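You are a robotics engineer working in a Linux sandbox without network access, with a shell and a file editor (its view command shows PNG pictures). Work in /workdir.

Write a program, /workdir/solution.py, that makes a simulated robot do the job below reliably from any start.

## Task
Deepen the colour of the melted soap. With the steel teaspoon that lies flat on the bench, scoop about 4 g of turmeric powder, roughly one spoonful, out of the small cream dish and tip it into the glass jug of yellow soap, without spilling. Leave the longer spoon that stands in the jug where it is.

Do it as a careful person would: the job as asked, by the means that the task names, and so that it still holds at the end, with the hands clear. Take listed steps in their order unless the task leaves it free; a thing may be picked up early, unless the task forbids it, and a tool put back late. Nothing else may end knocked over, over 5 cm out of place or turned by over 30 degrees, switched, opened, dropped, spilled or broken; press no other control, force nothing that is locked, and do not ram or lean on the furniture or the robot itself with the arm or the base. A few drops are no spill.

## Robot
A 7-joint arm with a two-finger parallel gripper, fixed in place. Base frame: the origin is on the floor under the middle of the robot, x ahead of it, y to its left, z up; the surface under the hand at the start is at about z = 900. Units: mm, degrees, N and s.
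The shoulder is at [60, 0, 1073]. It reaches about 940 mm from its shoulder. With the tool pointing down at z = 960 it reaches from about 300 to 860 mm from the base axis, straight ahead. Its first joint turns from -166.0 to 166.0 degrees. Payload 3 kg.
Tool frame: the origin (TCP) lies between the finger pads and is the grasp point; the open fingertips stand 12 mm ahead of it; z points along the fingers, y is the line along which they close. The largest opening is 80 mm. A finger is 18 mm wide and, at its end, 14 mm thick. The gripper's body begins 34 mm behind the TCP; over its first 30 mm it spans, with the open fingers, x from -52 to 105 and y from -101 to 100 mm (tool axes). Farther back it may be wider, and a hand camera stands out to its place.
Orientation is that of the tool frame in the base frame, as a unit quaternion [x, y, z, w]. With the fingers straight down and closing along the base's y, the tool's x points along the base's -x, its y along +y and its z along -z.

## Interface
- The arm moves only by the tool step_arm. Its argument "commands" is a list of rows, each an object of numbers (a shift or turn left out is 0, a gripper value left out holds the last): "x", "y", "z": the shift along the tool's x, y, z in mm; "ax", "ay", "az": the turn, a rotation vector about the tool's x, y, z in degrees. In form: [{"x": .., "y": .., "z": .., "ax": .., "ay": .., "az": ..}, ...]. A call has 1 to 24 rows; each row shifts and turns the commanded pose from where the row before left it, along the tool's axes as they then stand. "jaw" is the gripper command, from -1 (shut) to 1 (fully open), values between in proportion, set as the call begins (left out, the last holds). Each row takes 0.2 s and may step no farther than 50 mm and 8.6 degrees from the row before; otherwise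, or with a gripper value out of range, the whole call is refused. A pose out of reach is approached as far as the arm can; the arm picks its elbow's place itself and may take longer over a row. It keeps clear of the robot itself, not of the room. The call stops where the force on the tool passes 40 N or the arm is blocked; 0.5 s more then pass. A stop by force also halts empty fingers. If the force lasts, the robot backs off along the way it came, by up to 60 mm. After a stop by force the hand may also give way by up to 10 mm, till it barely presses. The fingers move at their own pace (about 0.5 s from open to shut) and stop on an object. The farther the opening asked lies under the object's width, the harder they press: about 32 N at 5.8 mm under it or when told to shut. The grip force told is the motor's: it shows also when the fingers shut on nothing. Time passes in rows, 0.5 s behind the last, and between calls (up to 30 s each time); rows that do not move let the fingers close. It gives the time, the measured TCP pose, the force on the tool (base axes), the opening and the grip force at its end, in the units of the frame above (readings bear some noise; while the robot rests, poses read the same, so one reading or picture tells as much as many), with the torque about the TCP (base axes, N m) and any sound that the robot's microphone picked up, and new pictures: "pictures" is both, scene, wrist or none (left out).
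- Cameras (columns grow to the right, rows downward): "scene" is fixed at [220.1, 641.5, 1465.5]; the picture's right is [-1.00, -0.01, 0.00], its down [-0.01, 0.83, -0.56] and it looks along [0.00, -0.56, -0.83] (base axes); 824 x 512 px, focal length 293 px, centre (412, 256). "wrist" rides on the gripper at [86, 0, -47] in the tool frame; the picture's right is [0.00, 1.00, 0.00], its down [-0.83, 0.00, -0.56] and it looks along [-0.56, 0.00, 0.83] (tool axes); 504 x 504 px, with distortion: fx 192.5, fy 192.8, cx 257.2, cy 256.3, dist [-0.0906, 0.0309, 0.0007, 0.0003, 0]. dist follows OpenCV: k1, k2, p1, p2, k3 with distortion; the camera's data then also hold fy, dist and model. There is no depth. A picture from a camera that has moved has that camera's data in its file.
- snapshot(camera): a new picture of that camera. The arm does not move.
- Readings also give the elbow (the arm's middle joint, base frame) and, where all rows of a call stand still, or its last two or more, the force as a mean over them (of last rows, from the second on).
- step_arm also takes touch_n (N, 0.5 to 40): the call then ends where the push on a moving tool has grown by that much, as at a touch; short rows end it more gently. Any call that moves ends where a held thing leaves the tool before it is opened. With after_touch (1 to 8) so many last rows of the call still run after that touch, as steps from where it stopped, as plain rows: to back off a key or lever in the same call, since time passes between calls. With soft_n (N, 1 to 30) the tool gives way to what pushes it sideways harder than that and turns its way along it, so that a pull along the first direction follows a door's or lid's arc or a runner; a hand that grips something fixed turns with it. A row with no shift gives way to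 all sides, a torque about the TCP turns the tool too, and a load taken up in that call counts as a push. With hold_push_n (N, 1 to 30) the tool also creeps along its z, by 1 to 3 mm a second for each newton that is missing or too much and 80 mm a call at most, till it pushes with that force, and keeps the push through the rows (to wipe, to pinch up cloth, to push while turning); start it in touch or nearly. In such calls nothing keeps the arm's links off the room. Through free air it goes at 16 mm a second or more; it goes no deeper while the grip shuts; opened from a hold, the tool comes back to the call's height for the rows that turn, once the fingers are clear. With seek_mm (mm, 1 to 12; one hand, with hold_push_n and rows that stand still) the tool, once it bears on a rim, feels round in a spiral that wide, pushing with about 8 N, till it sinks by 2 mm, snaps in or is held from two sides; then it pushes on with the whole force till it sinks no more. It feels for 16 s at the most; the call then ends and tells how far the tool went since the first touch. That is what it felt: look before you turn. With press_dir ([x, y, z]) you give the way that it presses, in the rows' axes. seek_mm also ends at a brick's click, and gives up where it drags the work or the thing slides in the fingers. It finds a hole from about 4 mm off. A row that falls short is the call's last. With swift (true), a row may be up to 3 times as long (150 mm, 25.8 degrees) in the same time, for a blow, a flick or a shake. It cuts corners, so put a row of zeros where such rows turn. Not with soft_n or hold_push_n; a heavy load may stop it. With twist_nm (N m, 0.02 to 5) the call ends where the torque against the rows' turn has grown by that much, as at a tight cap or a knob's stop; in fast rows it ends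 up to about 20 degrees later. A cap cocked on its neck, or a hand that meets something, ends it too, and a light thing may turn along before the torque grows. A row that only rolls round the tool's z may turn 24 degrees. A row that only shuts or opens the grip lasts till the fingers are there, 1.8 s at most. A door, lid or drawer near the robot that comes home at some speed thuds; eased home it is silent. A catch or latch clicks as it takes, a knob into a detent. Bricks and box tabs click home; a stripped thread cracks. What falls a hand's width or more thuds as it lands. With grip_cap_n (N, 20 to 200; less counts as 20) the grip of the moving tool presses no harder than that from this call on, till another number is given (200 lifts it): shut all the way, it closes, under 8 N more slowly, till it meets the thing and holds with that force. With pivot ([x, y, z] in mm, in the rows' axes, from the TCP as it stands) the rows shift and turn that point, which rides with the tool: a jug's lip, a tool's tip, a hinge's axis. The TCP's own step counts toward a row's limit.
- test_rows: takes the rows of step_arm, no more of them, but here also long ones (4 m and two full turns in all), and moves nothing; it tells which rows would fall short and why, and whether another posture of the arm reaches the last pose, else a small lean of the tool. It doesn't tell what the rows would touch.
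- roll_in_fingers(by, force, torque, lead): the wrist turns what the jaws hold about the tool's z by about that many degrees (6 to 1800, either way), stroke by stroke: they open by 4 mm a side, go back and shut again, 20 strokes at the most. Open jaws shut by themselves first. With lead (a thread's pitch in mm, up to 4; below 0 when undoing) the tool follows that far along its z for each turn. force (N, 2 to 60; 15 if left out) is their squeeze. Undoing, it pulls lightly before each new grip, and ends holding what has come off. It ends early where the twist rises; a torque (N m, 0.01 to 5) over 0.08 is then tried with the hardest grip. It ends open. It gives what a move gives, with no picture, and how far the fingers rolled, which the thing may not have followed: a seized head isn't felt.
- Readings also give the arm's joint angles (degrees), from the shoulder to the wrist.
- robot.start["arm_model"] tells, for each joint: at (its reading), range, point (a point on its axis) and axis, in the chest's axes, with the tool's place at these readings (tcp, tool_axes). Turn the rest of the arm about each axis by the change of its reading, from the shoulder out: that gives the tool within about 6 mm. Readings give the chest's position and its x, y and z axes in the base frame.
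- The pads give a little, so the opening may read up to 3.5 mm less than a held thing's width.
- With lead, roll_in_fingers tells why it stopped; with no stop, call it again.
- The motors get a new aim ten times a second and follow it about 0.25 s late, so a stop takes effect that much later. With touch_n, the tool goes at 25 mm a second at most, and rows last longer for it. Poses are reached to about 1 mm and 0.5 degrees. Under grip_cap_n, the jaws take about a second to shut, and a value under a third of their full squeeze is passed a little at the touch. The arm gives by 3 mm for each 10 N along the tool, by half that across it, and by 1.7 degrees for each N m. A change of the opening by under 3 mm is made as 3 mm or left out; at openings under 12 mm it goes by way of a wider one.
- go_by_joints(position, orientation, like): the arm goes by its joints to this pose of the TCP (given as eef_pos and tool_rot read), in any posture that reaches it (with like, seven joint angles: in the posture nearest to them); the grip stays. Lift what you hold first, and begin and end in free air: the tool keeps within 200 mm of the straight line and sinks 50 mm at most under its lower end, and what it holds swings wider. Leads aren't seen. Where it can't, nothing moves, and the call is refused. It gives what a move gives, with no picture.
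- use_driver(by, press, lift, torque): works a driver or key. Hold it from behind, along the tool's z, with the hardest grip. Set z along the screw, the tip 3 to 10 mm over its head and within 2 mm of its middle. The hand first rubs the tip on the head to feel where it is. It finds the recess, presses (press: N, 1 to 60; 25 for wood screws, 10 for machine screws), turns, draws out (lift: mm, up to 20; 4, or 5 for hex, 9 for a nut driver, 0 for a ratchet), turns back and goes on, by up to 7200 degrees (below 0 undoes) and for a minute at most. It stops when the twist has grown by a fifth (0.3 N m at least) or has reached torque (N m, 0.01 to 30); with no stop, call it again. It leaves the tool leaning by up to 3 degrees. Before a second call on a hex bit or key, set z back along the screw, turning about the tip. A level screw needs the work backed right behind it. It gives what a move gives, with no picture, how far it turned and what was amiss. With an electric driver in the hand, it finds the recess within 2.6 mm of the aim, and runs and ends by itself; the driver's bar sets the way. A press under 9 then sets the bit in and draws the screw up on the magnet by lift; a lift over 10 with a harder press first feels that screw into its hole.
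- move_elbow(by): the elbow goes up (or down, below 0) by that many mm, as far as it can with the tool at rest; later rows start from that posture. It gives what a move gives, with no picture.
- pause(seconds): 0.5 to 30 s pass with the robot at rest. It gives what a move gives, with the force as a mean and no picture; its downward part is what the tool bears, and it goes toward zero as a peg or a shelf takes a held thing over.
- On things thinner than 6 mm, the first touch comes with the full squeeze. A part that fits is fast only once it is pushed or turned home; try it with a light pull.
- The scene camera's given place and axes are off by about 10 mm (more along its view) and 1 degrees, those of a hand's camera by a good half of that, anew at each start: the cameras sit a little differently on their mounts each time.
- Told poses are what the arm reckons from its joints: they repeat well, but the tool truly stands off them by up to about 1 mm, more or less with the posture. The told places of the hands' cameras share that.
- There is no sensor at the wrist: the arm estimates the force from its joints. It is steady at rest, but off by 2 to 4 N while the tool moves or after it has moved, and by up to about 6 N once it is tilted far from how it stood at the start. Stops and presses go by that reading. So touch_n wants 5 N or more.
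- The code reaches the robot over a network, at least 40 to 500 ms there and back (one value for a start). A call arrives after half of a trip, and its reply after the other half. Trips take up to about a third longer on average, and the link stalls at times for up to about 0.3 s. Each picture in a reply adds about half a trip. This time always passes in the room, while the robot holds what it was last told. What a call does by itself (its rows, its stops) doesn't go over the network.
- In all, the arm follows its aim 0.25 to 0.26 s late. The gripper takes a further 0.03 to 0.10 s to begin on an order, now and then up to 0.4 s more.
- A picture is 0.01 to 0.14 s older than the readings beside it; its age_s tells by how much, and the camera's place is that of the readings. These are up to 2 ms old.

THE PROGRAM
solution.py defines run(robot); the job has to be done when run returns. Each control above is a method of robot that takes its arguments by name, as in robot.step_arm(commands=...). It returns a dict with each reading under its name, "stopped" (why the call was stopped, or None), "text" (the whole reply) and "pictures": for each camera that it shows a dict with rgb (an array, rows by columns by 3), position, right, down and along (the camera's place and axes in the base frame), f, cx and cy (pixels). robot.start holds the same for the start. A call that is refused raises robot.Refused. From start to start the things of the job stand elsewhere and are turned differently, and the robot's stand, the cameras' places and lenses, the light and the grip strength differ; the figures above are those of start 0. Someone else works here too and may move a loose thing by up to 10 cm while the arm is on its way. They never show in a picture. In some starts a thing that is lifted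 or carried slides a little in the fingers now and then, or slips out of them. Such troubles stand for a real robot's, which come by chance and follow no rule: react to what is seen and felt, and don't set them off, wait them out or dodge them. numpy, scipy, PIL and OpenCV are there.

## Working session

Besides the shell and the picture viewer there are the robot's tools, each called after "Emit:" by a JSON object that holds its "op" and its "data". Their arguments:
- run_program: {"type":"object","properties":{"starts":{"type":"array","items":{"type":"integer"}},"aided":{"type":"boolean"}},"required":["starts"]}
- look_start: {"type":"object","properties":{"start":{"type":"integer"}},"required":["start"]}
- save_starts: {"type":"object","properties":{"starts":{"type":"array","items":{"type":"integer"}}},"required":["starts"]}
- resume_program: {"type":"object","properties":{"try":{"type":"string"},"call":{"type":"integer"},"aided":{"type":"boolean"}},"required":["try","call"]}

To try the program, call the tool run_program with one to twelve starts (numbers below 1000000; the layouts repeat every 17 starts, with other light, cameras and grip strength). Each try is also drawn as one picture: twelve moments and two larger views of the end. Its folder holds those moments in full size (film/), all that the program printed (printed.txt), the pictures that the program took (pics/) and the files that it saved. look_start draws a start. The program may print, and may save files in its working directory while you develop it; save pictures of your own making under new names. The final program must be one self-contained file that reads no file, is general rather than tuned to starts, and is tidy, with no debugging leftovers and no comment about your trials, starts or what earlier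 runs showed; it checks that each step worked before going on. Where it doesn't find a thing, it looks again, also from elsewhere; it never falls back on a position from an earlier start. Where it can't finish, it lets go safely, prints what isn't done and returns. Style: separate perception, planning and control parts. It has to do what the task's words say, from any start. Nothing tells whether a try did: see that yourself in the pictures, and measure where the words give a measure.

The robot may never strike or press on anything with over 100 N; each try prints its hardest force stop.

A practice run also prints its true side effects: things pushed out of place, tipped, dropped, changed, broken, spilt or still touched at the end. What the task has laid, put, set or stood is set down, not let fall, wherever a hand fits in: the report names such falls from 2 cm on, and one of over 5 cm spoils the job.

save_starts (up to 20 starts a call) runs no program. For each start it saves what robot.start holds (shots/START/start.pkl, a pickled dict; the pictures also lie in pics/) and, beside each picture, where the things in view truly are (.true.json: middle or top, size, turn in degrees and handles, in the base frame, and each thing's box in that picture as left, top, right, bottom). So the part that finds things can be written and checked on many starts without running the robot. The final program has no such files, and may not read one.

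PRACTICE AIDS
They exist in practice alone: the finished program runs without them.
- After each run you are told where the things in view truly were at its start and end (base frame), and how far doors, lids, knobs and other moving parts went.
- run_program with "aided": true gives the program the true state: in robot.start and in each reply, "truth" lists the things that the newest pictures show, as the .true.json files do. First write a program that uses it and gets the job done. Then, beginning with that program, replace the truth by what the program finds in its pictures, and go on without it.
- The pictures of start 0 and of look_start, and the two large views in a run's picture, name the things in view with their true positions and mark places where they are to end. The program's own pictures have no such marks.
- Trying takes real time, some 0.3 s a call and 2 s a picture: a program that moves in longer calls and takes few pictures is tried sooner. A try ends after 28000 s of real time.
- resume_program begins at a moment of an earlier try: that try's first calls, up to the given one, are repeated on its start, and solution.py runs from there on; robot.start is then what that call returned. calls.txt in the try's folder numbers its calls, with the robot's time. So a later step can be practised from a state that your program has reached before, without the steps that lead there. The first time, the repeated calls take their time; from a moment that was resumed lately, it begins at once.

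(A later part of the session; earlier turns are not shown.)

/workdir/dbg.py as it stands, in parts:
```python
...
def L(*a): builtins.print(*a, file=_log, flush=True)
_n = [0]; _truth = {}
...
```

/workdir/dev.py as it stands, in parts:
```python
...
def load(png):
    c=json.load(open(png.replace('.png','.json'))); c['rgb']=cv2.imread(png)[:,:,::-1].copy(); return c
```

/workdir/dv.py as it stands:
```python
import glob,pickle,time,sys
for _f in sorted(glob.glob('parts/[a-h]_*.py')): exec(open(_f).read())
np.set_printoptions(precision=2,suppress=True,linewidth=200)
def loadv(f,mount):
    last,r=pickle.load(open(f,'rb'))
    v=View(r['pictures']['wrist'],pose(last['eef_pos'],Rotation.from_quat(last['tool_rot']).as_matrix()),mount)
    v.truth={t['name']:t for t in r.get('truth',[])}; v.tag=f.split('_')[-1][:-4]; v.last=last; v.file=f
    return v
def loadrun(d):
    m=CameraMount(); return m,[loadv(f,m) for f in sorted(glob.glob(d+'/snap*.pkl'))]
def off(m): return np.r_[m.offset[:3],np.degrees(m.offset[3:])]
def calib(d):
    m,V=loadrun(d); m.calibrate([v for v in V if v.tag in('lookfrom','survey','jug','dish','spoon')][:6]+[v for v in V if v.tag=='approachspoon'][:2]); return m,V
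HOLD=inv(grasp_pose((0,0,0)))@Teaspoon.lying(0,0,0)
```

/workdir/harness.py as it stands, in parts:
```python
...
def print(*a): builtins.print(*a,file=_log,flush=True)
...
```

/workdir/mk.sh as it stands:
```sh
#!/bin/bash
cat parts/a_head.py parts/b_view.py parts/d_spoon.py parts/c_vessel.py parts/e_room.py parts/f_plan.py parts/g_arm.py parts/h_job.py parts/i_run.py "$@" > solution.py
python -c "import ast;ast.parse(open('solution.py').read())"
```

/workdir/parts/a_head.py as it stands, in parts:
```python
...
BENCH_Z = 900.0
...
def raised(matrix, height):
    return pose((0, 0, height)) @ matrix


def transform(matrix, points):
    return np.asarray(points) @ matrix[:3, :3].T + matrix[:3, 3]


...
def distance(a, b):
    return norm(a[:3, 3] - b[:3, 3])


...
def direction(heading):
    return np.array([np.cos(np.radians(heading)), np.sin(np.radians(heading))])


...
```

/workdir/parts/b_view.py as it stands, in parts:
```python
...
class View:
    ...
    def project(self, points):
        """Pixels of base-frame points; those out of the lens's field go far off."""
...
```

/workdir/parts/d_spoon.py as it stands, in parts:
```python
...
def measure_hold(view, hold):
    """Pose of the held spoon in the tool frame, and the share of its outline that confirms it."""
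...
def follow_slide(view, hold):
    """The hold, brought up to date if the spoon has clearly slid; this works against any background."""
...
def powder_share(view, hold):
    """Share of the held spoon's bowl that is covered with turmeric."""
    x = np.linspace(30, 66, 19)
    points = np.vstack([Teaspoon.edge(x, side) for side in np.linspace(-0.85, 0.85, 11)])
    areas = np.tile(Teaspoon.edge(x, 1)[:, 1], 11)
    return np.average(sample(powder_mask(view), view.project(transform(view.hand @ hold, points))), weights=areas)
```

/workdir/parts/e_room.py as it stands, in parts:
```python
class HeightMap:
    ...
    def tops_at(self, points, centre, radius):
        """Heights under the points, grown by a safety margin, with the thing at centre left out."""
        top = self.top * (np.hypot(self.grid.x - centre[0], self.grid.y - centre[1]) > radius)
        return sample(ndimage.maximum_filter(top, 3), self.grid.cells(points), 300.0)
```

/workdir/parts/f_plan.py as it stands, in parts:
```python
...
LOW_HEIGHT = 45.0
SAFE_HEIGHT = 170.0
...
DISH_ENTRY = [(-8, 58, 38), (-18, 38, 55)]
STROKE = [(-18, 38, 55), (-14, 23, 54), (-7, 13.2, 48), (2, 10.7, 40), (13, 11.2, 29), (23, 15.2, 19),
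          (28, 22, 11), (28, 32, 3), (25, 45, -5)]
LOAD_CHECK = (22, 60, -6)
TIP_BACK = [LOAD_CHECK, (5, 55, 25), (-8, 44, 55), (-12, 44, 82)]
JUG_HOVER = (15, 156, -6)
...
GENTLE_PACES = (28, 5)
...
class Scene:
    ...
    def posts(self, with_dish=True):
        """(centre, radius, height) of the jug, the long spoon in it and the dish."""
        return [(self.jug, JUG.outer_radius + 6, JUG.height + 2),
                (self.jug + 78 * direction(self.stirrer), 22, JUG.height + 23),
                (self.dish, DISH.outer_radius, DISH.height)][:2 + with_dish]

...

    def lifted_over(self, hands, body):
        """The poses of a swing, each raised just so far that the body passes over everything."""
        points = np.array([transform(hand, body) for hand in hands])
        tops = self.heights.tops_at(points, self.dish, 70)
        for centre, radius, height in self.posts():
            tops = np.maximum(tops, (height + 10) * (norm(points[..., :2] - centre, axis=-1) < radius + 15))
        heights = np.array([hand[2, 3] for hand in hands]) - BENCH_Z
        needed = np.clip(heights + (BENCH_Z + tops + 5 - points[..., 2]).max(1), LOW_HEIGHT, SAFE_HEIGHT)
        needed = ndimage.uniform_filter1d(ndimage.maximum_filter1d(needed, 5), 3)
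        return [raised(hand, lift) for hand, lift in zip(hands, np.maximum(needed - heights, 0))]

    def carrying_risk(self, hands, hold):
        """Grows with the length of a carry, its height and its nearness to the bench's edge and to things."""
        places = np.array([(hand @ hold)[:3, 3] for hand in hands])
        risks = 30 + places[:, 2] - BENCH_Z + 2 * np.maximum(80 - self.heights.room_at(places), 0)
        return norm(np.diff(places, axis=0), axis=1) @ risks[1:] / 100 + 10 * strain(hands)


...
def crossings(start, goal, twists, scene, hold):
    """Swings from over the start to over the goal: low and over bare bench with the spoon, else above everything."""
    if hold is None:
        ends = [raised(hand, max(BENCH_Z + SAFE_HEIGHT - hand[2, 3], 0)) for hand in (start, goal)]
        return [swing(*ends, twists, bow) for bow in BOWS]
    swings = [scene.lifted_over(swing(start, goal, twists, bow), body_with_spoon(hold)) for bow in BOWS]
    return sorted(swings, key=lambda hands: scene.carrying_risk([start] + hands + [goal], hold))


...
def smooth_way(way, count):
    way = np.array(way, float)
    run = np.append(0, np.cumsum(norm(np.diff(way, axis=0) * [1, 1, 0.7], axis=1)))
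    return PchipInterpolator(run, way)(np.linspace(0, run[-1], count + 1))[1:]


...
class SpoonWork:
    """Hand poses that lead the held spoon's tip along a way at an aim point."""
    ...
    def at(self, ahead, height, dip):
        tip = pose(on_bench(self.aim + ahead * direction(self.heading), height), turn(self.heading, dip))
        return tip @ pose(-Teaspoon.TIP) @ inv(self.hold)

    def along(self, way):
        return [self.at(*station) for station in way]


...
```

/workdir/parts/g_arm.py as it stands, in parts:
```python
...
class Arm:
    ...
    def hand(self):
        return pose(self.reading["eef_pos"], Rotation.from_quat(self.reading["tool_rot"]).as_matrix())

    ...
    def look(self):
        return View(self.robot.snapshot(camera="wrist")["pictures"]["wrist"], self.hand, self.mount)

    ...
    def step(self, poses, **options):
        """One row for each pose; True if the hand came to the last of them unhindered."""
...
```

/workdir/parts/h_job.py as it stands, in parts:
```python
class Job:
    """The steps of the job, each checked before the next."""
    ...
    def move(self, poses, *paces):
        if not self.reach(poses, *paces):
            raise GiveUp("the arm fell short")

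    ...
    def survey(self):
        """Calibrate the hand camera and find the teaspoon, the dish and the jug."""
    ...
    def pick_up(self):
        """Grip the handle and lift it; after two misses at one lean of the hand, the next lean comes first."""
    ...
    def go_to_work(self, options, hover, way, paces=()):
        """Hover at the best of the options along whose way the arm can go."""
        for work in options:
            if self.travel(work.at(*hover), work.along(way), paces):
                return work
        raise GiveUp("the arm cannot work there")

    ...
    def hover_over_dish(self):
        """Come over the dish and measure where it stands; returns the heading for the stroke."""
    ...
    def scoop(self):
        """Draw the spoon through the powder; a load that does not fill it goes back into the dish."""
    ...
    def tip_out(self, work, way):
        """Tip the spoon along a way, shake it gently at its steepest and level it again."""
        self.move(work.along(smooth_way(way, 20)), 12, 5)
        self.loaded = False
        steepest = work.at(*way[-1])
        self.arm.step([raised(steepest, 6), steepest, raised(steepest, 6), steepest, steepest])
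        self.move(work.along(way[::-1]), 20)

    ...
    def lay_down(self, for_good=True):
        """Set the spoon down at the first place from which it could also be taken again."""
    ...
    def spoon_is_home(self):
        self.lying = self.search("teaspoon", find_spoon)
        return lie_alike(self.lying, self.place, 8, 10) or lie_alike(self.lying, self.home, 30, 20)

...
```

View /workdir/v/a.png

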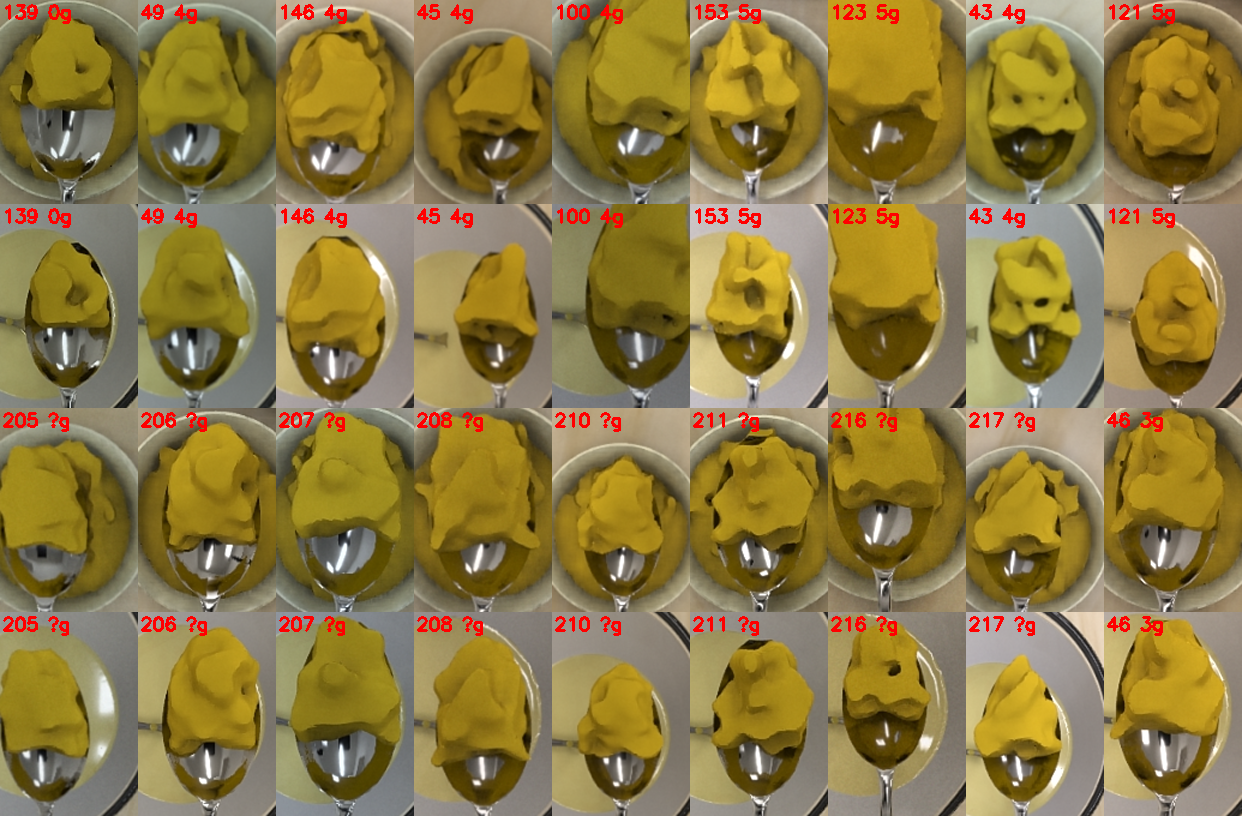

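```bash
cd /workdir && python - <<'E'
import re
s=open('parts/f_plan.py').read()
old=s[s.index('    def lifted_over'):s.index('    def carrying_risk')]
new='''    def skimming(self, hands, body):
        """The poses of a swing, brought as low as its lower end wherever the body then passes over everything."""
        points = np.array([transform(hand, body) for hand in hands])
        tops = self.heights.tops_at(points, self.dish, 70)
        for centre, radius, height in self.posts():
            tops = np.maximum(tops, (height + 10) * (norm(points[..., :2] - centre, axis=-1) < radius + 15))
        places = np.array([hand[:3, 3] for hand in hands])
        heights = places[:, 2] - BENCH_Z
        needed = np.clip(heights + (BENCH_Z + tops + 5 - points[..., 2]).max(1), LOW_HEIGHT, SAFE_HEIGHT)
        needed = ndimage.uniform_filter1d(ndimage.maximum_filter1d(needed, 5), 3)
        for end in (0, -1):
            slope = heights[end] - norm(places[:, :2] - places[end, :2], axis=1)
            needed = np.maximum(needed, np.maximum(slope, heights.min()))
        return [raised(hand, lift) for hand, lift in zip(hands, needed - heights)]

'''
s=s.replace(old,new).replace('scene.lifted_over(','scene.skimming(')
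open('parts/f_plan.py','w').write(s)
E
cat t18.py
cat > e5.py <<'E'

def _weigh(job, k):
    sc = np.array(_truth['kitchen scale']['centre'][:2]); btn = np.array(_truth['kitchen scale tare button']['centre'][:2])
    job.move([raised(job.arm.aim, JUG_HOVER[1] - LOAD_CHECK[1])], 20)
    aim = sc + 18 * direction(120 * k)
    way = [(15, 110, -6), (5, 75, 18), (-5, 60, 42), (-12, 55, 62), (-15, 55, 78), (-15, 58, 88)]
    opts = [SpoonWork(aim, h, job.hold) for h in (-135, -120, -105, -90, -75, -60, -45)]
    work = job.go_to_work(opts[::-1][2:], JUG_HOVER, way, GENTLE_PACES)
    def loadedlook(): return job.arm.look()
    loadedlook()
    job.tip_out(work, way)
    job.move([raised(job.arm.aim, 30)], 20)
    def display(): return job.arm.look()
    job.arm.robot.pause(seconds=1.5)
    display()
def run(robot):
    job = Job(robot); Job.FULL_SHARE = -1
    job.survey()
    k = 0
    for _ in range(8):
        try:
            if not job.arm.holding: job.pick_up()
            job.scoop(); _weigh(job, k); k += 1
            if k == NSCOOP: return
        except Dropped: job.spoon_is_home()
        except BadHold: job.lay_down(False); job.spoon_is_home()
NSCOOP = 2
E
./mk.sh dbg.py e5.py
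```

```text
exec(open('dv.py').read())
ims=[]
for d in ('runs/014_start34','runs/015_start47','runs/014_start36','runs/015_start43','runs/014_start42','runs/012_start16'):
    m,V=calib(d); S=V[:4]; H=HeightMap(S); jug=find_vessel(S,JUG); sc=Scene(find_vessel(S,DISH),jug,find_stirrer(S,jug),H); l=find_spoon(S)
    im=cv2.applyColorMap((np.clip(H.top,0,200)*1.275).astype(np.uint8),cv2.COLORMAP_JET); im[H.bench&(H.top==0)]=(255,255,255)
    im=cv2.resize(im,None,fx=4,fy=4,interpolation=cv2.INTER_NEAREST)
    g=raised(grasp_pose(l),35); t0=time.time(); w=scoop_options(sc,HOLD,[])[0]; p=pour_options(sc,HOLD)[0]
    a=raised(w.at(*LOAD_CHECK),92)
    for (s,e),c in (((g,w.at(*DISH_HOVER)),(0,0,0)),((a,p.at(*JUG_HOVER)),(255,0,255)),((p.at(*JUG_HOVER),g),(0,160,0))):
        r=next(routes(s,twist_of(s),e,sc,HOLD)); print(d[5:],'%.0f>%.0f'%(twist_of(s),twist_of(e)),[int(h[2,3]-900) for h in r[::2]],'%.1f'%(time.time()-t0))
        cv2.polylines(im,[(H.grid.cells(np.array([(h@HOLD)[:3,3] for h in r]))*4+2).astype(np.int32)],False,c,2)
    im=im[::-1][:480,120:]; im=im.copy(); cv2.putText(im,d[5:],(5,20),0,.6,(255,255,255),2); ims.append(im)
cv2.imwrite('v/a.png',np.vstack([np.hstack(ims[:3]),np.hstack(ims[3:])]))
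```

Emit:
{"op": "run_program", "data": {"starts": [205,216], "aided": true}}

```text
start 205: the program crashed; ended at 70 s after 70 calls; force stops 0; side effects: spilled 4 ml or g; teaspoon is still touched; something was spilt; picture: runs/025_start205/film.png
truly, at the start (base frame, mm): teaspoon middle [308.0, 288.0, 907.0], turned 31.0 degrees; small dish middle [359.0, 542.0, 916.0], turned -161.0 degrees; glass measuring jug middle [558.0, 390.0, 954.0], turned 151.0 degrees; kitchen scale tare button middle [208.0, 604.0, 919.0], slid to -0.0 (shut 0.0, open 2.0); kitchen scale middle [230.0, 704.0, 909.0], turned -45.0 degrees
truly, at the end (base frame, mm): teaspoon middle [326.0, 509.0, 1046.0], turned 46.0 degrees; small dish middle [359.0, 542.0, 916.0], turned -161.0 degrees; glass measuring jug middle [558.0, 390.0, 954.0], turned 151.0 degrees; kitchen scale tare button middle [208.0, 604.0, 919.0], slid to -0.0 (shut 0.0, open 2.0); kitchen scale middle [230.0, 704.0, 909.0], turned -45.0 degrees; stirring spoon middle [567.0, 425.0, 965.0], turned -147.0 degrees; lemongrass oil bottle middle [645.0, 450.0, 939.0], turned -35.0 degrees; wooden spatula middle [675.0, 576.0, 906.0], turned -43.0 degrees; black bottle cap middle [710.0, 431.0, 908.0], turned -45.0 degrees
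truly, parts that move: kitchen scale tare button slides from 0 (shut) to 2 (open) mm: -0 at the start, -0 to -0 on the way, -0 at the end; spray button slides from 0 (shut) to 6 (open) mm: -0 at the start, -0 to -0 on the way, -0 at the end; microwave start button slides from 0 (shut) to 2 (open) mm: -0 at the start, -0 to -0 on the way, -0 at the end; microwave time dial turns from 0 (shut) to 330 (open) degrees: 0 at the start, 0 to 0 on the way, 0 at the end; microwave stop button slides from 0 (shut) to 2 (open) mm: -0 at the start, -0 to -0 on the way, -0 at the end
Traceback (most recent call last):
  File "solution.py", line 1334, in run
    job.scoop(); _weigh(job, k); k += 1
                 ~~~~~~^^^^^^^^
  File "solution.py", line 1319, in _weigh
    work = job.go_to_work(opts[::-1][2:], JUG_HOVER, way, GENTLE_PACES)
  File "solution.py", line 1292, in _g
    try: r = f(*a, **k)
             ~^^^^^^^^^
  File "solution.py", line 1102, in go_to_work
    raise GiveUp("the arm cannot work there")
<run_path>.GiveUp: the arm cannot work there

start 216: the program crashed; ended at 83 s after 63 calls; force stops 0; side effects: none; picture: runs/025_start216/film.png
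truly, at the start (base frame, mm): teaspoon middle [234.0, 264.0, 907.0], turned -24.0 degrees; small dish middle [251.0, 402.0, 916.0], turned -90.0 degrees; glass measuring jug middle [558.0, 390.0, 954.0], turned 151.0 degrees; stirring spoon middle [567.0, 425.0, 965.0], turned -147.0 degrees; kitchen scale tare button middle [208.0, 604.0, 919.0], slid to -0.0 (shut 0.0, open 2.0); kitchen scale middle [230.0, 704.0, 909.0], turned -45.0 degrees; lemongrass oil bottle middle [645.0, 450.0, 939.0], turned -35.0 degrees
truly, at the end (base frame, mm): teaspoon middle [200.0, 423.0, 931.0], turned -23.0 degrees; small dish middle [251.0, 402.0, 916.0], turned -90.0 degrees; glass measuring jug middle [558.0, 390.0, 954.0], turned 151.0 degrees
truly, parts that move: kitchen scale tare button slides from 0 (shut) to 2 (open) mm: -0 at the start, -0 to -0 on the way, -0 at the end; spray button slides from 0 (shut) to 6 (open) mm: -0 at the start, -0 to -0 on the way, -0 at the end; microwave start button slides from 0 (shut) to 2 (open) mm: -0 at the start, -0 to -0 on the way, -0 at the end; microwave time dial turns from 0 (shut) to 330 (open) degrees: 0 at the start, 0 to 0 on the way, 0 at the end; microwave stop button slides from 0 (shut) to 2 (open) mm: -0 at the start, -0 to -0 on the way, -0 at the end
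Traceback (most recent call last):
  File "solution.py", line 1334, in run
    job.scoop(); _weigh(job, k); k += 1
                 ~~~~~~^^^^^^^^
  File "solution.py", line 1315, in _weigh
    job.move([raised(job.arm.aim, JUG_HOVER[1] - LOAD_CHECK[1])], 20)
    ~~~~~~~~^^^^^^^^^^^^^^^^^^^^^^^^^^^^^^^^^^^^^^^^^^^^^^^^^^^^^^^^^
  File "solution.py", line 984, in move
    if not self.reach(poses, *paces):
           ~~~~~~~~~~^^^^^^^^^^^^^^^
  File "solution.py", line 977, in reach
    arrived = self.arm.follow(poses, *paces, **options)
  File "solution.py", line 922, in follow
    if not self.step(rows, **options):
           ~~~~~~~~~^^^^^^^^^^^^^^^^^
  File "solution.py", line 1284, in _stepd
    try: return _step(self, poses, **o)
                ~~~~~^^^^^^^^^^^^^^^^^^
  File "solution.py", line 906, in step
    raise Dropped
<run_path>.Dropped

During handling of the above exception, another exception occurred:

Traceback (most recent call last):
  File "solution.py", line 1336, in run
    except Dropped: job.spoon_is_home()
                    ~~~~~~~~~~~~~~~~~^^
  File "solution.py", line 1292, in _g
    try: r = f(*a, **k)
             ~^^^^^^^^^
  File "solution.py", line 1204, in spoon_is_home
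    self.lying = self.search("teaspoon", find_spoon)
                 ~~~~~~~~~~~^^^^^^^^^^^^^^^^^^^^^^^^
  File "solution.py", line 1292, in _g
    try: r = f(*a, **k)
             ~^^^^^^^^^
  File "solution.py", line 1029, in search
    raise GiveUp(f"I could not find the {name} again")
<run_path>.GiveUp: I could not find the teaspoon again
```

```bash
cd /workdir && sed -n '/pick_up/,$p' runs/025_start216/log.txt | cut -c1-220 | head -30; echo; sed -n '/pick_up/,$p' runs/024_start216/log.txt | cut -c1-200 | head -30; grep NOGO runs/025_start205/log.txt | cut -c1-200 | sed -n '1p;9p;17p;25p;33p'
```

```text
pick_up None
   step t31.3 n7 [178.3 427.5 979.9] err [-0.5  0.4  0.1] o 6.5 F [-1.5, -0.2, -0.5] in [21.  -0.5 14.6]  
go_to_work twist 275 of [275, 265, 285, 255, 295, 245]
  look 6 hoveroverdish ('teasp', [200.0, 420.0, 970.0], -21.0, 4) ('small', [251.0, 402.0, 916.0], -90.0, 0)
measure_hold tip [ 0.8 -1.4 -6.1] ypr [ 0.1  3.7 -0. ] q0.97
sight [251.8 400.2]
   step t34.1 n9 [ 188.4  425.7 1018.4] err [ 0.1 -0.1  0.3] o 6.5 F [-2.3, -0.3, 0.4] in [21.1  0.2 14.7]  
  look 7 scoop ('teasp', [195.0, 423.0, 994.0], -21.0, 55) ('small', [251.0, 402.0, 916.0], -90.0, 0)
follow_slide same
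   step t39.8 n24 [187.  426.2 941.7] err [ 0.2 -0.3 -0.7] o 6.2 F [-0.1, -0.1, -0.1] in [16.2 -0.3 13.6]  
   step t41.2 n4 [184.3 427.2 955. ] err [-0.5  0.1 -0.2] o 6.2 F [-1.1, 0.5, -1.0] in [16.6 -0.  13.8]  
  look 8 scoop ('teasp', [203.0, 420.0, 948.0], -21.0, 7) ('small', [251.0, 402.0, 916.0], -90.0, 0)
powder_share 0.58
scoop None
   SHORT t43.7 n7 [ 184.   427.3 1050.9] err [-0.5 -0.4  0.2] o 0.0 F [-1.4, 0.5, 0.2]  stopped in row 7: the held thing left the tool; the commanded pose is now the measured one 0] chest position: [-0.2, 0.1, 1073.0] ch
   step t45.4 n5 [ 183.5  426.9 1120. ] err [-0.2  0.  -0.3] o 0.0 F [-2.0, -0.4, 1.3]   
  look 9 search ('teasp', [200.0, 423.0, 931.0], -23.0, 10) ('small', [251.0, 402.0, 916.0], -90.0, 0)
   step t48.9 n12 [ 107.1  537.9 1200. ] err [ 0.7 -0.3  0.3] o 0.0 F [0.0, -0.2, 1.1]   
  look 10 lookfrom ('teasp', [200.0, 423.0, 931.0], -23.0, 10) ('small', [251.0, 402.0, 916.0], -90.0, 0)
   step t52.5 n11 [ 320.   450.3 1140. ] err [-0.3  0.1 -0.5] o 0.0 F [-0.8, 0.4, 1.3]   
  look 11 lookfrom ('teasp', [200.0, 423.0, 931.0], -23.0, 10) ('small', [251.0, 402.0, 916.0], -90.0, 0)
   step t55.3 n8 [ 410.   606.2 1160. ] err [-0.1  0.1 -0.2] o 0.0 F [-1.4, -1.0, 0.8]   
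  look 12 lookfrom ('teasp', [200.0, 423.0, 931.0], -23.0, 10) ('small', [251.0, 402.0, 916.0], -90.0, 0)
   step t58.4 n10 [ 407.1  413.7 1200. ] err [ 0.5 -0.2  0.3] o 0.0 F [-2.1, 0.6, 1.4]   
  look 13 lookfrom ('teasp', [200.0, 423.0, 931.0], -23.0, 10) ('small', [251.0, 402.0, 916.0], -90.0, 0)
   step t61.8 n11 [ 304.3  291.1 1200. ] err [ 0.2 -0.3 -0.2] o 0.0 F [-1.1, 0.3, 0.5]   
  look 14 lookfrom ('teasp', [200.0, 423.0, 931.0], -23.0, 10) ('small', [251.0, 402.0, 916.0], -90.0, 0)
   step t65.6 n12 [ -37.2  551.5 1200. ] err [-0.4  0.   0.8] o 0.0 F [-2.2, -0.4, -0.1]   
  look 15 lookfrom ('teasp', [200.0, 423.0, 931.0], -23.0, 10) ('small', [251.0, 402.0, 916.0], -90.0, 0)
   step t69.4 n11 [-249.7  442.3 1200. ] err [-0.1 -0.1  0.8] o 0.0 F [-1.1, 1.3, 0.4]   

pick_up None
   step t32.2 n7 [178.4 428.  979.9] err [-0.6 -0.1 -0.2] o 6.5 F [-1.5, -1.0, 0.8] in [21.4 -0.4 12.5]  
go_to_work twist 275 of [275, 265, 285, 295, 255, 245]
  look 6 hoveroverdish ('teasp', [200.0, 420.0, 972.0], -21.0, 1) ('small', [251.0, 402.0, 916.0], -90.0, 0)
measure_hold tip [ 0.7 -1.5  0.5] ypr [-0.  -0.3 -0.9] q0.94
sight [252.4 400. ]
   step t35.0 n9 [ 189.3  425.2 1018. ] err [ 0.4 -0.9  0.1] o 6.5 F [-3.2, -1.2, 0.3] in [20.7  0.2 12.2]  
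  look 7 scoop ('teasp', [196.0, 423.0, 995.0], -20.0, 56) ('small', [251.0, 402.0, 916.0], -90.0, 0)
follow_slide same
   step t40.7 n24 [188.1 425.6 941.8] err [ 0.6 -0.1  0.6] o 6.5 F [-2.0, 0.4, 0.8] in [21.3  0.2 12. ]  
   step t42.2 n4 [185.4 426.7 955.1] err [0.7 0.3 0.6] o 6.5 F [-1.2, -1.0, -1.0] in [20.5 -0.  12.5]  
  look 8 scoop ('teasp', [209.0, 419.0, 950.0], -21.0, 6) ('small', [251.0, 402.0, 916.0], -90.0, 0)
powder_share 0.81
scoop None
   step t44.5 n7 [ 185.8  426.9 1051.5] err [-0.8 -0.2  0.1] o 6.5 F [-2.4, -1.1, -1.0] in [20.5 -0.4 12.4]  
   step t48.1 n14 [ 477.1  445.2 1051.1] err [0.6 0.2 0.1] o 6.2 F [0.0, 0.5, 0.5] in [18.2 -0.2 17.6]  
go_to_work twist 265 of [265, 275, 255, 245, 235, 225]
  look 9 hoveroverjug ('teasp', [491.0, 427.0, 1040.0], -55.0, 8) ('small', [251.0, 402.0, 916.0], -90.0, 0)
sight [542.  398.4]
   step t53.2 n21 [ 515.5  392.  1114.3] err [-1.1 -0.3  0.2] o 6.2 F [-0.6, -0.3, 1.3] in [19.  -0.2 17.1]  
   step t54.8 n5 [ 515.5  392.  1114.3] err [-0.3 -0.   0. ] o 6.2 F [-2.3, -0.5, 2.3] in [18.9 -0.3 16.7]  
   step t58.3 n14 [ 478.3  446.3 1051.1] err [-0.4  0.8 -0. ] o 6.2 F [-2.0, 0.4, -0.1] in [17.9 -0.3 17.3]  
  look 10 pour ('teasp', [491.0, 429.0, 1040.0], -55.0, 8) ('small', [251.0, 402.0, 916.0], -90.0, 0)
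measure_hold tip [ -1.5  -0.3 -15.2] ypr [-0.   7.4 -3.6] q0.75
powder_share 0.00
pour None
   step t64.1 n11 [212.1 271.4 948.5] err [ 0.  -0.1 -0.5] o 6.2 F [-1.0, 0.7, 0.1] in [17.8 -0.2 17. ]  
  look 11 laydown ('teasp', [233.0, 263.0, 938.0], -24.0, 9) ('small', [251.0, 402.0, 916.0], -90.0, 0)
measure_hold tip [ -2.2  -1.2 -17.4] ypr [0.2 8.8 1.8] q0.94
   step t66.6 n8 [213.1 273.2 918.3] err [ 0.  -0.4 -0.1] o 6.2 F [-1.2, 0.4, 0.3] in [18.   0.3 17.7]  
   NOGO 14 twist 344->208 would fall short: row 6, 7, 8, 9, 14 (row 6: the arm is stretched; short by 69.0 mm and 19.0 degrees; no clear posture reaches the last pose from here)
   NOGO 14 twist 344->194 would fall short: row 6, 7, 8, 9, 13, 14 (row 6: the arm is stretched; short by 82.0 mm and 25.0 degrees; no clear posture reaches the last pose from here)
   NOGO 14 twist 344->181 would fall short: row 5, 6, 7, 8, 9, 13, 14 (row 5: the arm is stretched; short by 4.0 mm and 1.0 degrees; no clear posture reaches the last pose from here)
   NOGO 14 twist 344->167 would fall short: row 5, 6, 7, 8, 9, 14 (row 5: the arm is stretched; short by 9.0 mm and 3.0 degrees; no clear posture reaches the last pose from here)
   NOGO 14 twist 344->153 would fall short: row 5, 6, 7, 8, 9, 13, 14 (row 5: the arm is stretched; short by 9.0 mm and 4.0 degrees; no clear posture reaches the last pose from here)
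```

View /workdir/runs/025_start216/film.png

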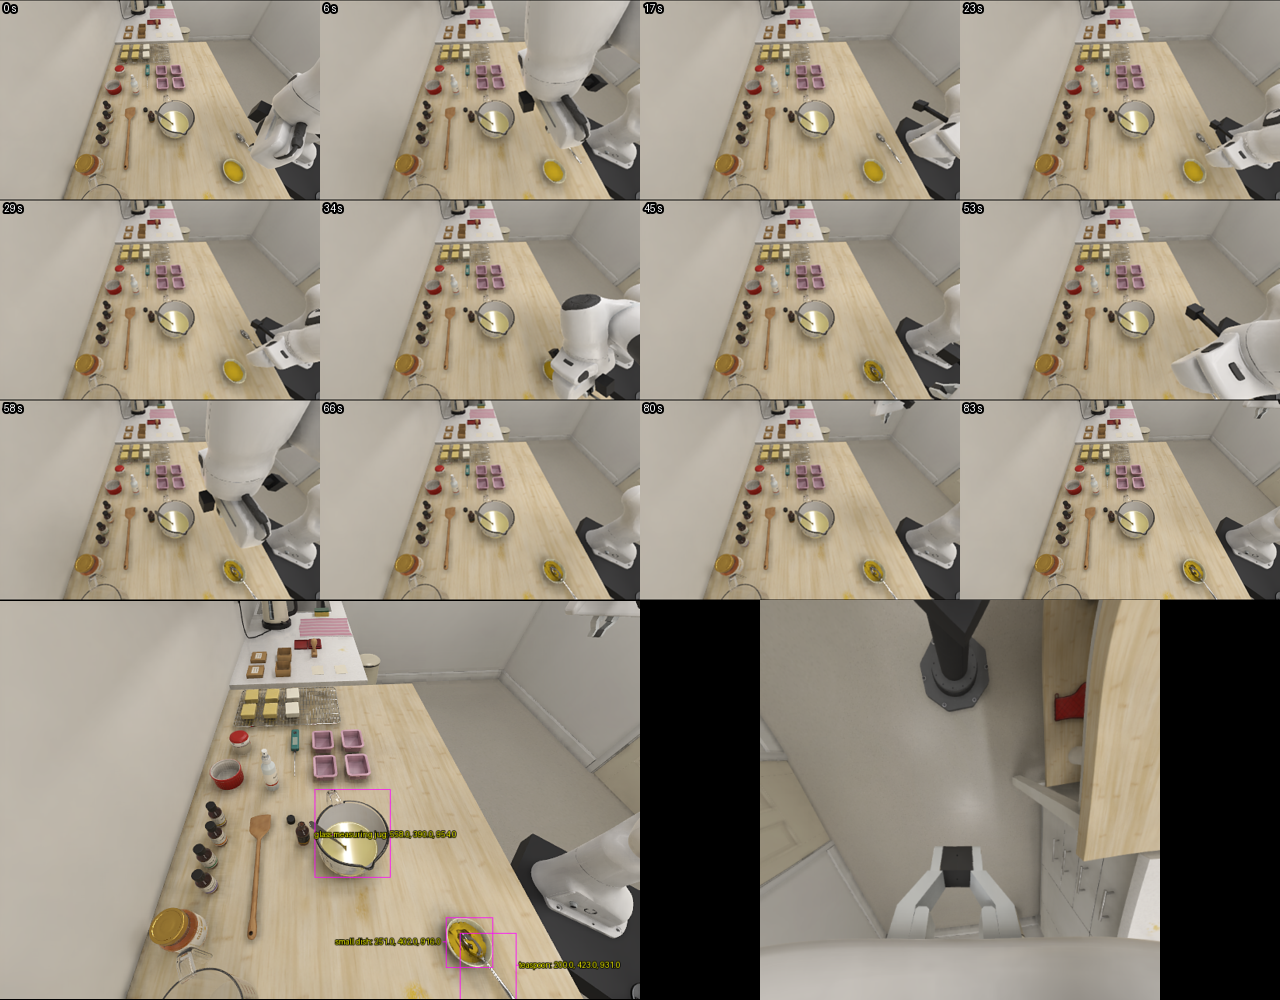

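```bash
cd /workdir && python - <<'E'
s=open('e5.py').read()
s=s.replace("for h in (-135, -120, -105, -90, -75, -60, -45)]","for h in (-30, -15, -45, 0, -60)]").replace("opts[::-1][2:]","opts")
open('e5.py','w').write(s)
E
./mk.sh dbg.py e5.py
```

```text
(no output)
```

Emit:
{"op": "run_program", "data": {"starts": [205], "aided": true}}

```text
start 205: the program ran to its end; ended at 127 s after 68 calls; force stops 0; side effects: spilled 6 ml or g; teaspoon is still touched; something was spilt; picture: runs/026_start205/film.png
truly, at the start (base frame, mm): teaspoon middle [308.0, 288.0, 907.0], turned 31.0 degrees; small dish middle [359.0, 542.0, 916.0], turned -161.0 degrees; glass measuring jug middle [558.0, 390.0, 954.0], turned 151.0 degrees; kitchen scale tare button middle [208.0, 604.0, 919.0], slid to -0.0 (shut 0.0, open 2.0); kitchen scale middle [230.0, 704.0, 909.0], turned -45.0 degrees
truly, at the end (base frame, mm): teaspoon middle [171.0, 734.0, 1030.0], turned -15.0 degrees; small dish middle [359.0, 542.0, 916.0], turned -161.0 degrees; glass measuring jug middle [558.0, 390.0, 954.0], turned 151.0 degrees; kitchen scale middle [230.0, 704.0, 909.0], turned -45.0 degrees; microwave start button middle [86.0, 864.0, 946.0], slid to -0.0 (shut 0.0, open 2.0); kitchen scale tare button middle [208.0, 604.0, 919.0], slid to -0.0 (shut 0.0, open 2.0); microwave stop button middle [55.0, 895.0, 946.0], slid to -0.0 (shut 0.0, open 2.0); cube of soap base middle [298.0, 895.0, 916.0], turned -37.0 degrees; cube of soap base middle [319.0, 873.0, 916.0], turned -47.0 degrees; cube of soap base middle [342.0, 849.0, 916.0], turned -39.0 degrees; cube of soap base middle [365.0, 828.0, 916.0], turned -45.0 degrees; cube of soap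 base middle [320.0, 918.0, 916.0], turned -37.0 degrees; cube of soap base middle [343.0, 896.0, 916.0], turned -38.0 degrees; soap base tub middle [354.0, 884.0, 925.0], turned -45.0 degrees; cube of soap base middle [365.0, 873.0, 916.0], turned -42.0 degrees; cube of soap base middle [388.0, 850.0, 916.0], turned -51.0 degrees
truly, parts that move: kitchen scale tare button slides from 0 (shut) to 2 (open) mm: -0 at the start, -0 to -0 on the way, -0 at the end; spray button slides from 0 (shut) to 6 (open) mm: -0 at the start, -0 to -0 on the way, -0 at the end; microwave start button slides from 0 (shut) to 2 (open) mm: -0 at the start, -0 to -0 on the way, -0 at the end; microwave time dial turns from 0 (shut) to 330 (open) degrees: 0 at the start, 0 to 0 on the way, 0 at the end; microwave stop button slides from 0 (shut) to 2 (open) mm: -0 at the start, -0 to -0 on the way, -0 at the end
```

```bash
cd /workdir && python rep.py 026; cat > t23.py <<'E'
import sys,glob,pickle,cv2,numpy as np
ims=[pickle.load(open(f,'rb'))[1]['pictures']['wrist']['rgb'][...,::-1] for f in sorted(glob.glob(f'runs/{sys.argv[1]}/snap*_display.pkl'))]
cv2.imwrite('v/a.png',np.hstack(ims))
E
python t23.py 026_start205
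```

```text
205(L1) agr0.95 st42 A+-2 g6.2 tw335 [0.2 -0.9 -0. ] [-0.5 -0.1 -2.5] q0.98 p0.98 tw-105 tw155 [-1.4 -1. 0.3] [-0.1 -0.5 -2.3] q0.98 p0.46 x*8 tw-92
```

View /workdir/v/a.png

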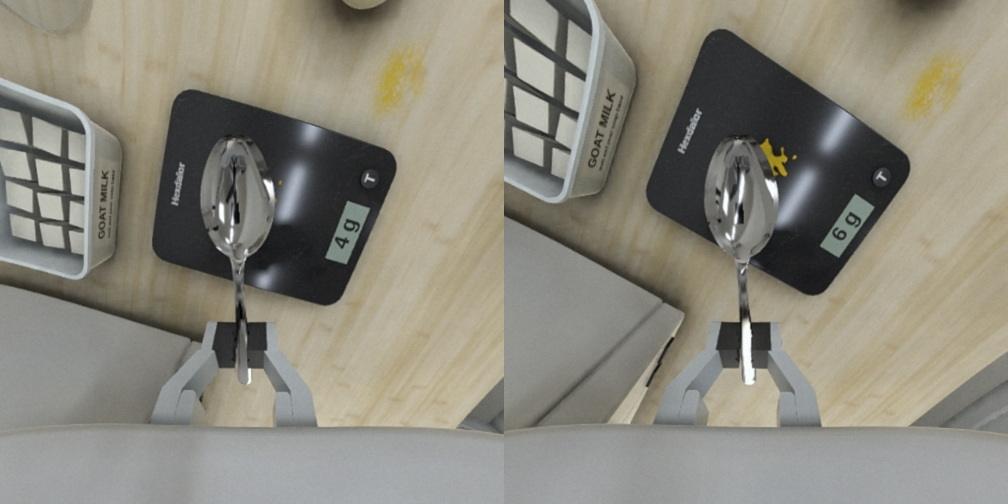

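```bash
cd /workdir && cat > t24.py <<'E'
exec(open('dv.py').read())
import os
def holds(d):
    m,V=calib(d); h=HOLD; out=[]
    for v in V:
        if v.tag=='hoveroverdish':
            hh,q=measure_hold(v,HOLD)
            if q>.7: h=hh
        v.hold=h
    return V
def flat(v,img,z=11,s=4):
    x,y=np.meshgrid(np.arange(90,15,-1/s),np.arange(30,-30,-1/s),indexing='ij')
    px=v.project(transform(v.hand@v.hold,np.stack([x,y,np.full_like(x,z)],-1))).astype(np.float32)
    return cv2.remap(np.asarray(img,np.float32),px,None,cv2.INTER_LINEAR)
if __name__=='__main__':
    data=[]
    for l in open('weights.txt'):
        r,*it=l.split()
        for i in it:
            s,g=i.split(':'); V=holds(f'runs/{r}_start{s}')
            j=[v for v in V if v.tag=='hoveroverjug'][-1]; c=[v for v in V if v.tag=='scoop'][-1]
            data.append((float(g) or 2.5,s,[{k:flat(v,getattr(v,k)) for k in('rgb','warmth','light','tint')} for v in (c,j)]))
    pickle.dump(data,open('loads.pkl','wb'))
E
python t24.py && cat > t25.py <<'E'
import pickle,cv2,numpy as np
D=sorted(pickle.load(open('loads.pkl','rb')),key=lambda d:d[0])
T=[]
for g,s,(c,j) in D:
    im=cv2.resize(j['rgb'][...,::-1].clip(0,255).astype(np.uint8),None,fx=.75,fy=.75); cv2.putText(im,f'{s} {g:g}g',(2,16),0,.55,(0,0,255),2); T.append(im)
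while len(T)%7: T.append(T[0]*0)
cv2.imwrite('v/a.png',np.vstack([np.hstack(T[i:i+7]) for i in range(0,len(T),7)]))
E
python t25.py
```

```text
(no output)
```

View /workdir/v/a.png

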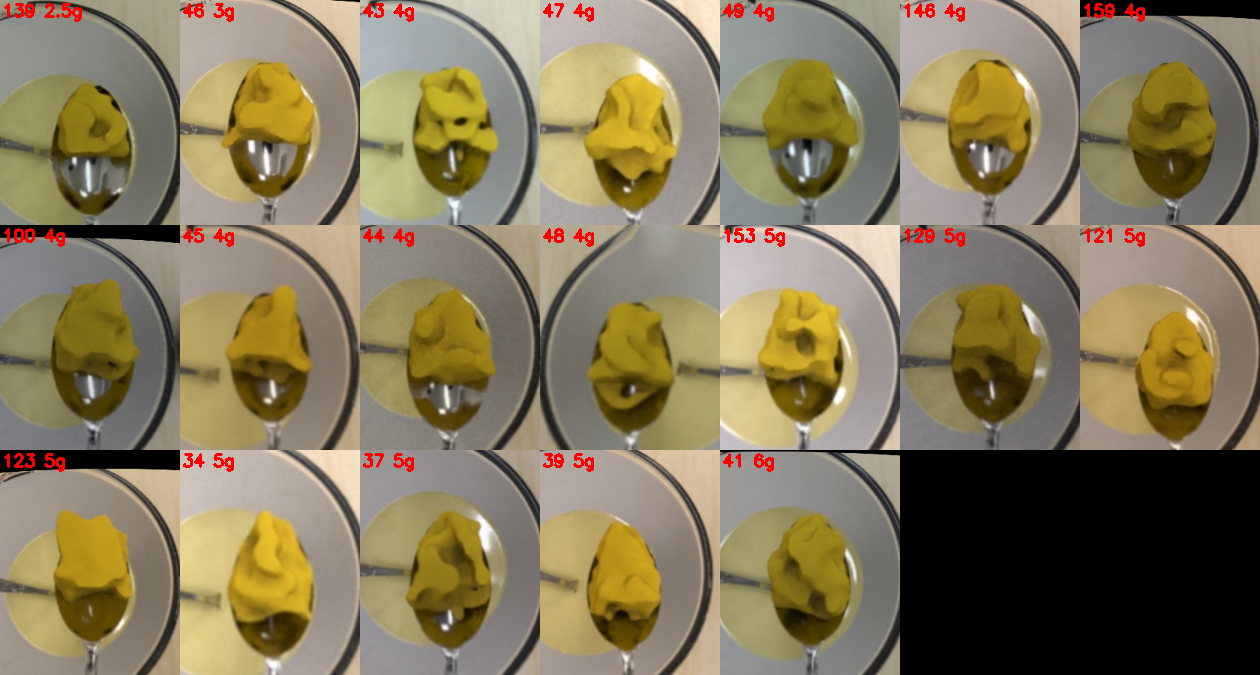

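```bash
cd /workdir && cat > e6.py <<'E'

def _stroke(job, heading, deeper):
    arm = job.arm
    way = [(a, h - deeper * np.clip((30 - h) / 15, 0, 1), d) for a, h, d in STROKE]
    job.move(SpoonWork(job.scene.dish, heading, job.hold).along(DISH_ENTRY), 15)
    job.hold = follow_slide(arm.look(), job.hold)
    work = SpoonWork(job.scene.dish, heading, job.hold)
    if distance(arm.aim, work.at(*STROKE[0])) > 2: job.move([work.at(*STROKE[0])], 10)
    if not arm.step(work.along(smooth_way(way, 24))): job.move([raised(arm.aim, 35)], 5)
    job.move([work.at(*LOAD_CHECK)], 8)
    def load(): return arm.look()
    v = load(); powder_share(v, job.hold)
    pickle.dump((job.hold, arm.mount.offset), open(f'hold{_n[0]-1:02d}.pkl', 'wb'))
    return work
def _weigh(job, k):
    sc = np.array(_truth['kitchen scale']['centre'][:2])
    job.move([raised(job.arm.aim, JUG_HOVER[1] - LOAD_CHECK[1])], 20)
    aim = sc + 12 * direction(120 * k)
    way = [(15, 110, -6), (5, 75, 18), (-5, 60, 42), (-12, 55, 62), (-15, 55, 78), (-15, 58, 88)]
    opts = [SpoonWork(aim, h, job.hold) for h in (-15, -30, 0, -45, -60)]
    work = job.go_to_work(opts, JUG_HOVER, way, GENTLE_PACES)
    job.tip_out(work, way)
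    job.move([raised(job.arm.aim, 30)], 20)
    def display(): return job.arm.look()
    display(); L('#W')
def run(robot):
    job = Job(robot)
    job.survey()
    plan = list(PLAN)
    try:
      for _ in range(14):
        try:
            if not job.arm.holding: job.pick_up()
            while plan:
                deeper, then = plan[0]
                heading = job.hover_over_dish()
                work = _stroke(job, heading, deeper)
                plan.pop(0)
                if then == 'w': _weigh(job, len(plan)); job.furrows += [heading, heading + 180]
                else:
                    job.tip_out(work, TIP_BACK)
                    if then == 'x': job.furrows += [heading, heading + 180]
            return
        except Dropped: job.spoon_is_home()
        except BadHold: job.lay_down(False); job.spoon_is_home()
    except GiveUp as e: print(e)
E
echo "PLAN = [(0,'b'),(0,'b'),(0,'w'),(2,'w'),(3,'w')]" > plan.py; ./mk.sh dbg.py e6.py plan.py
```

```text
(no output)
```

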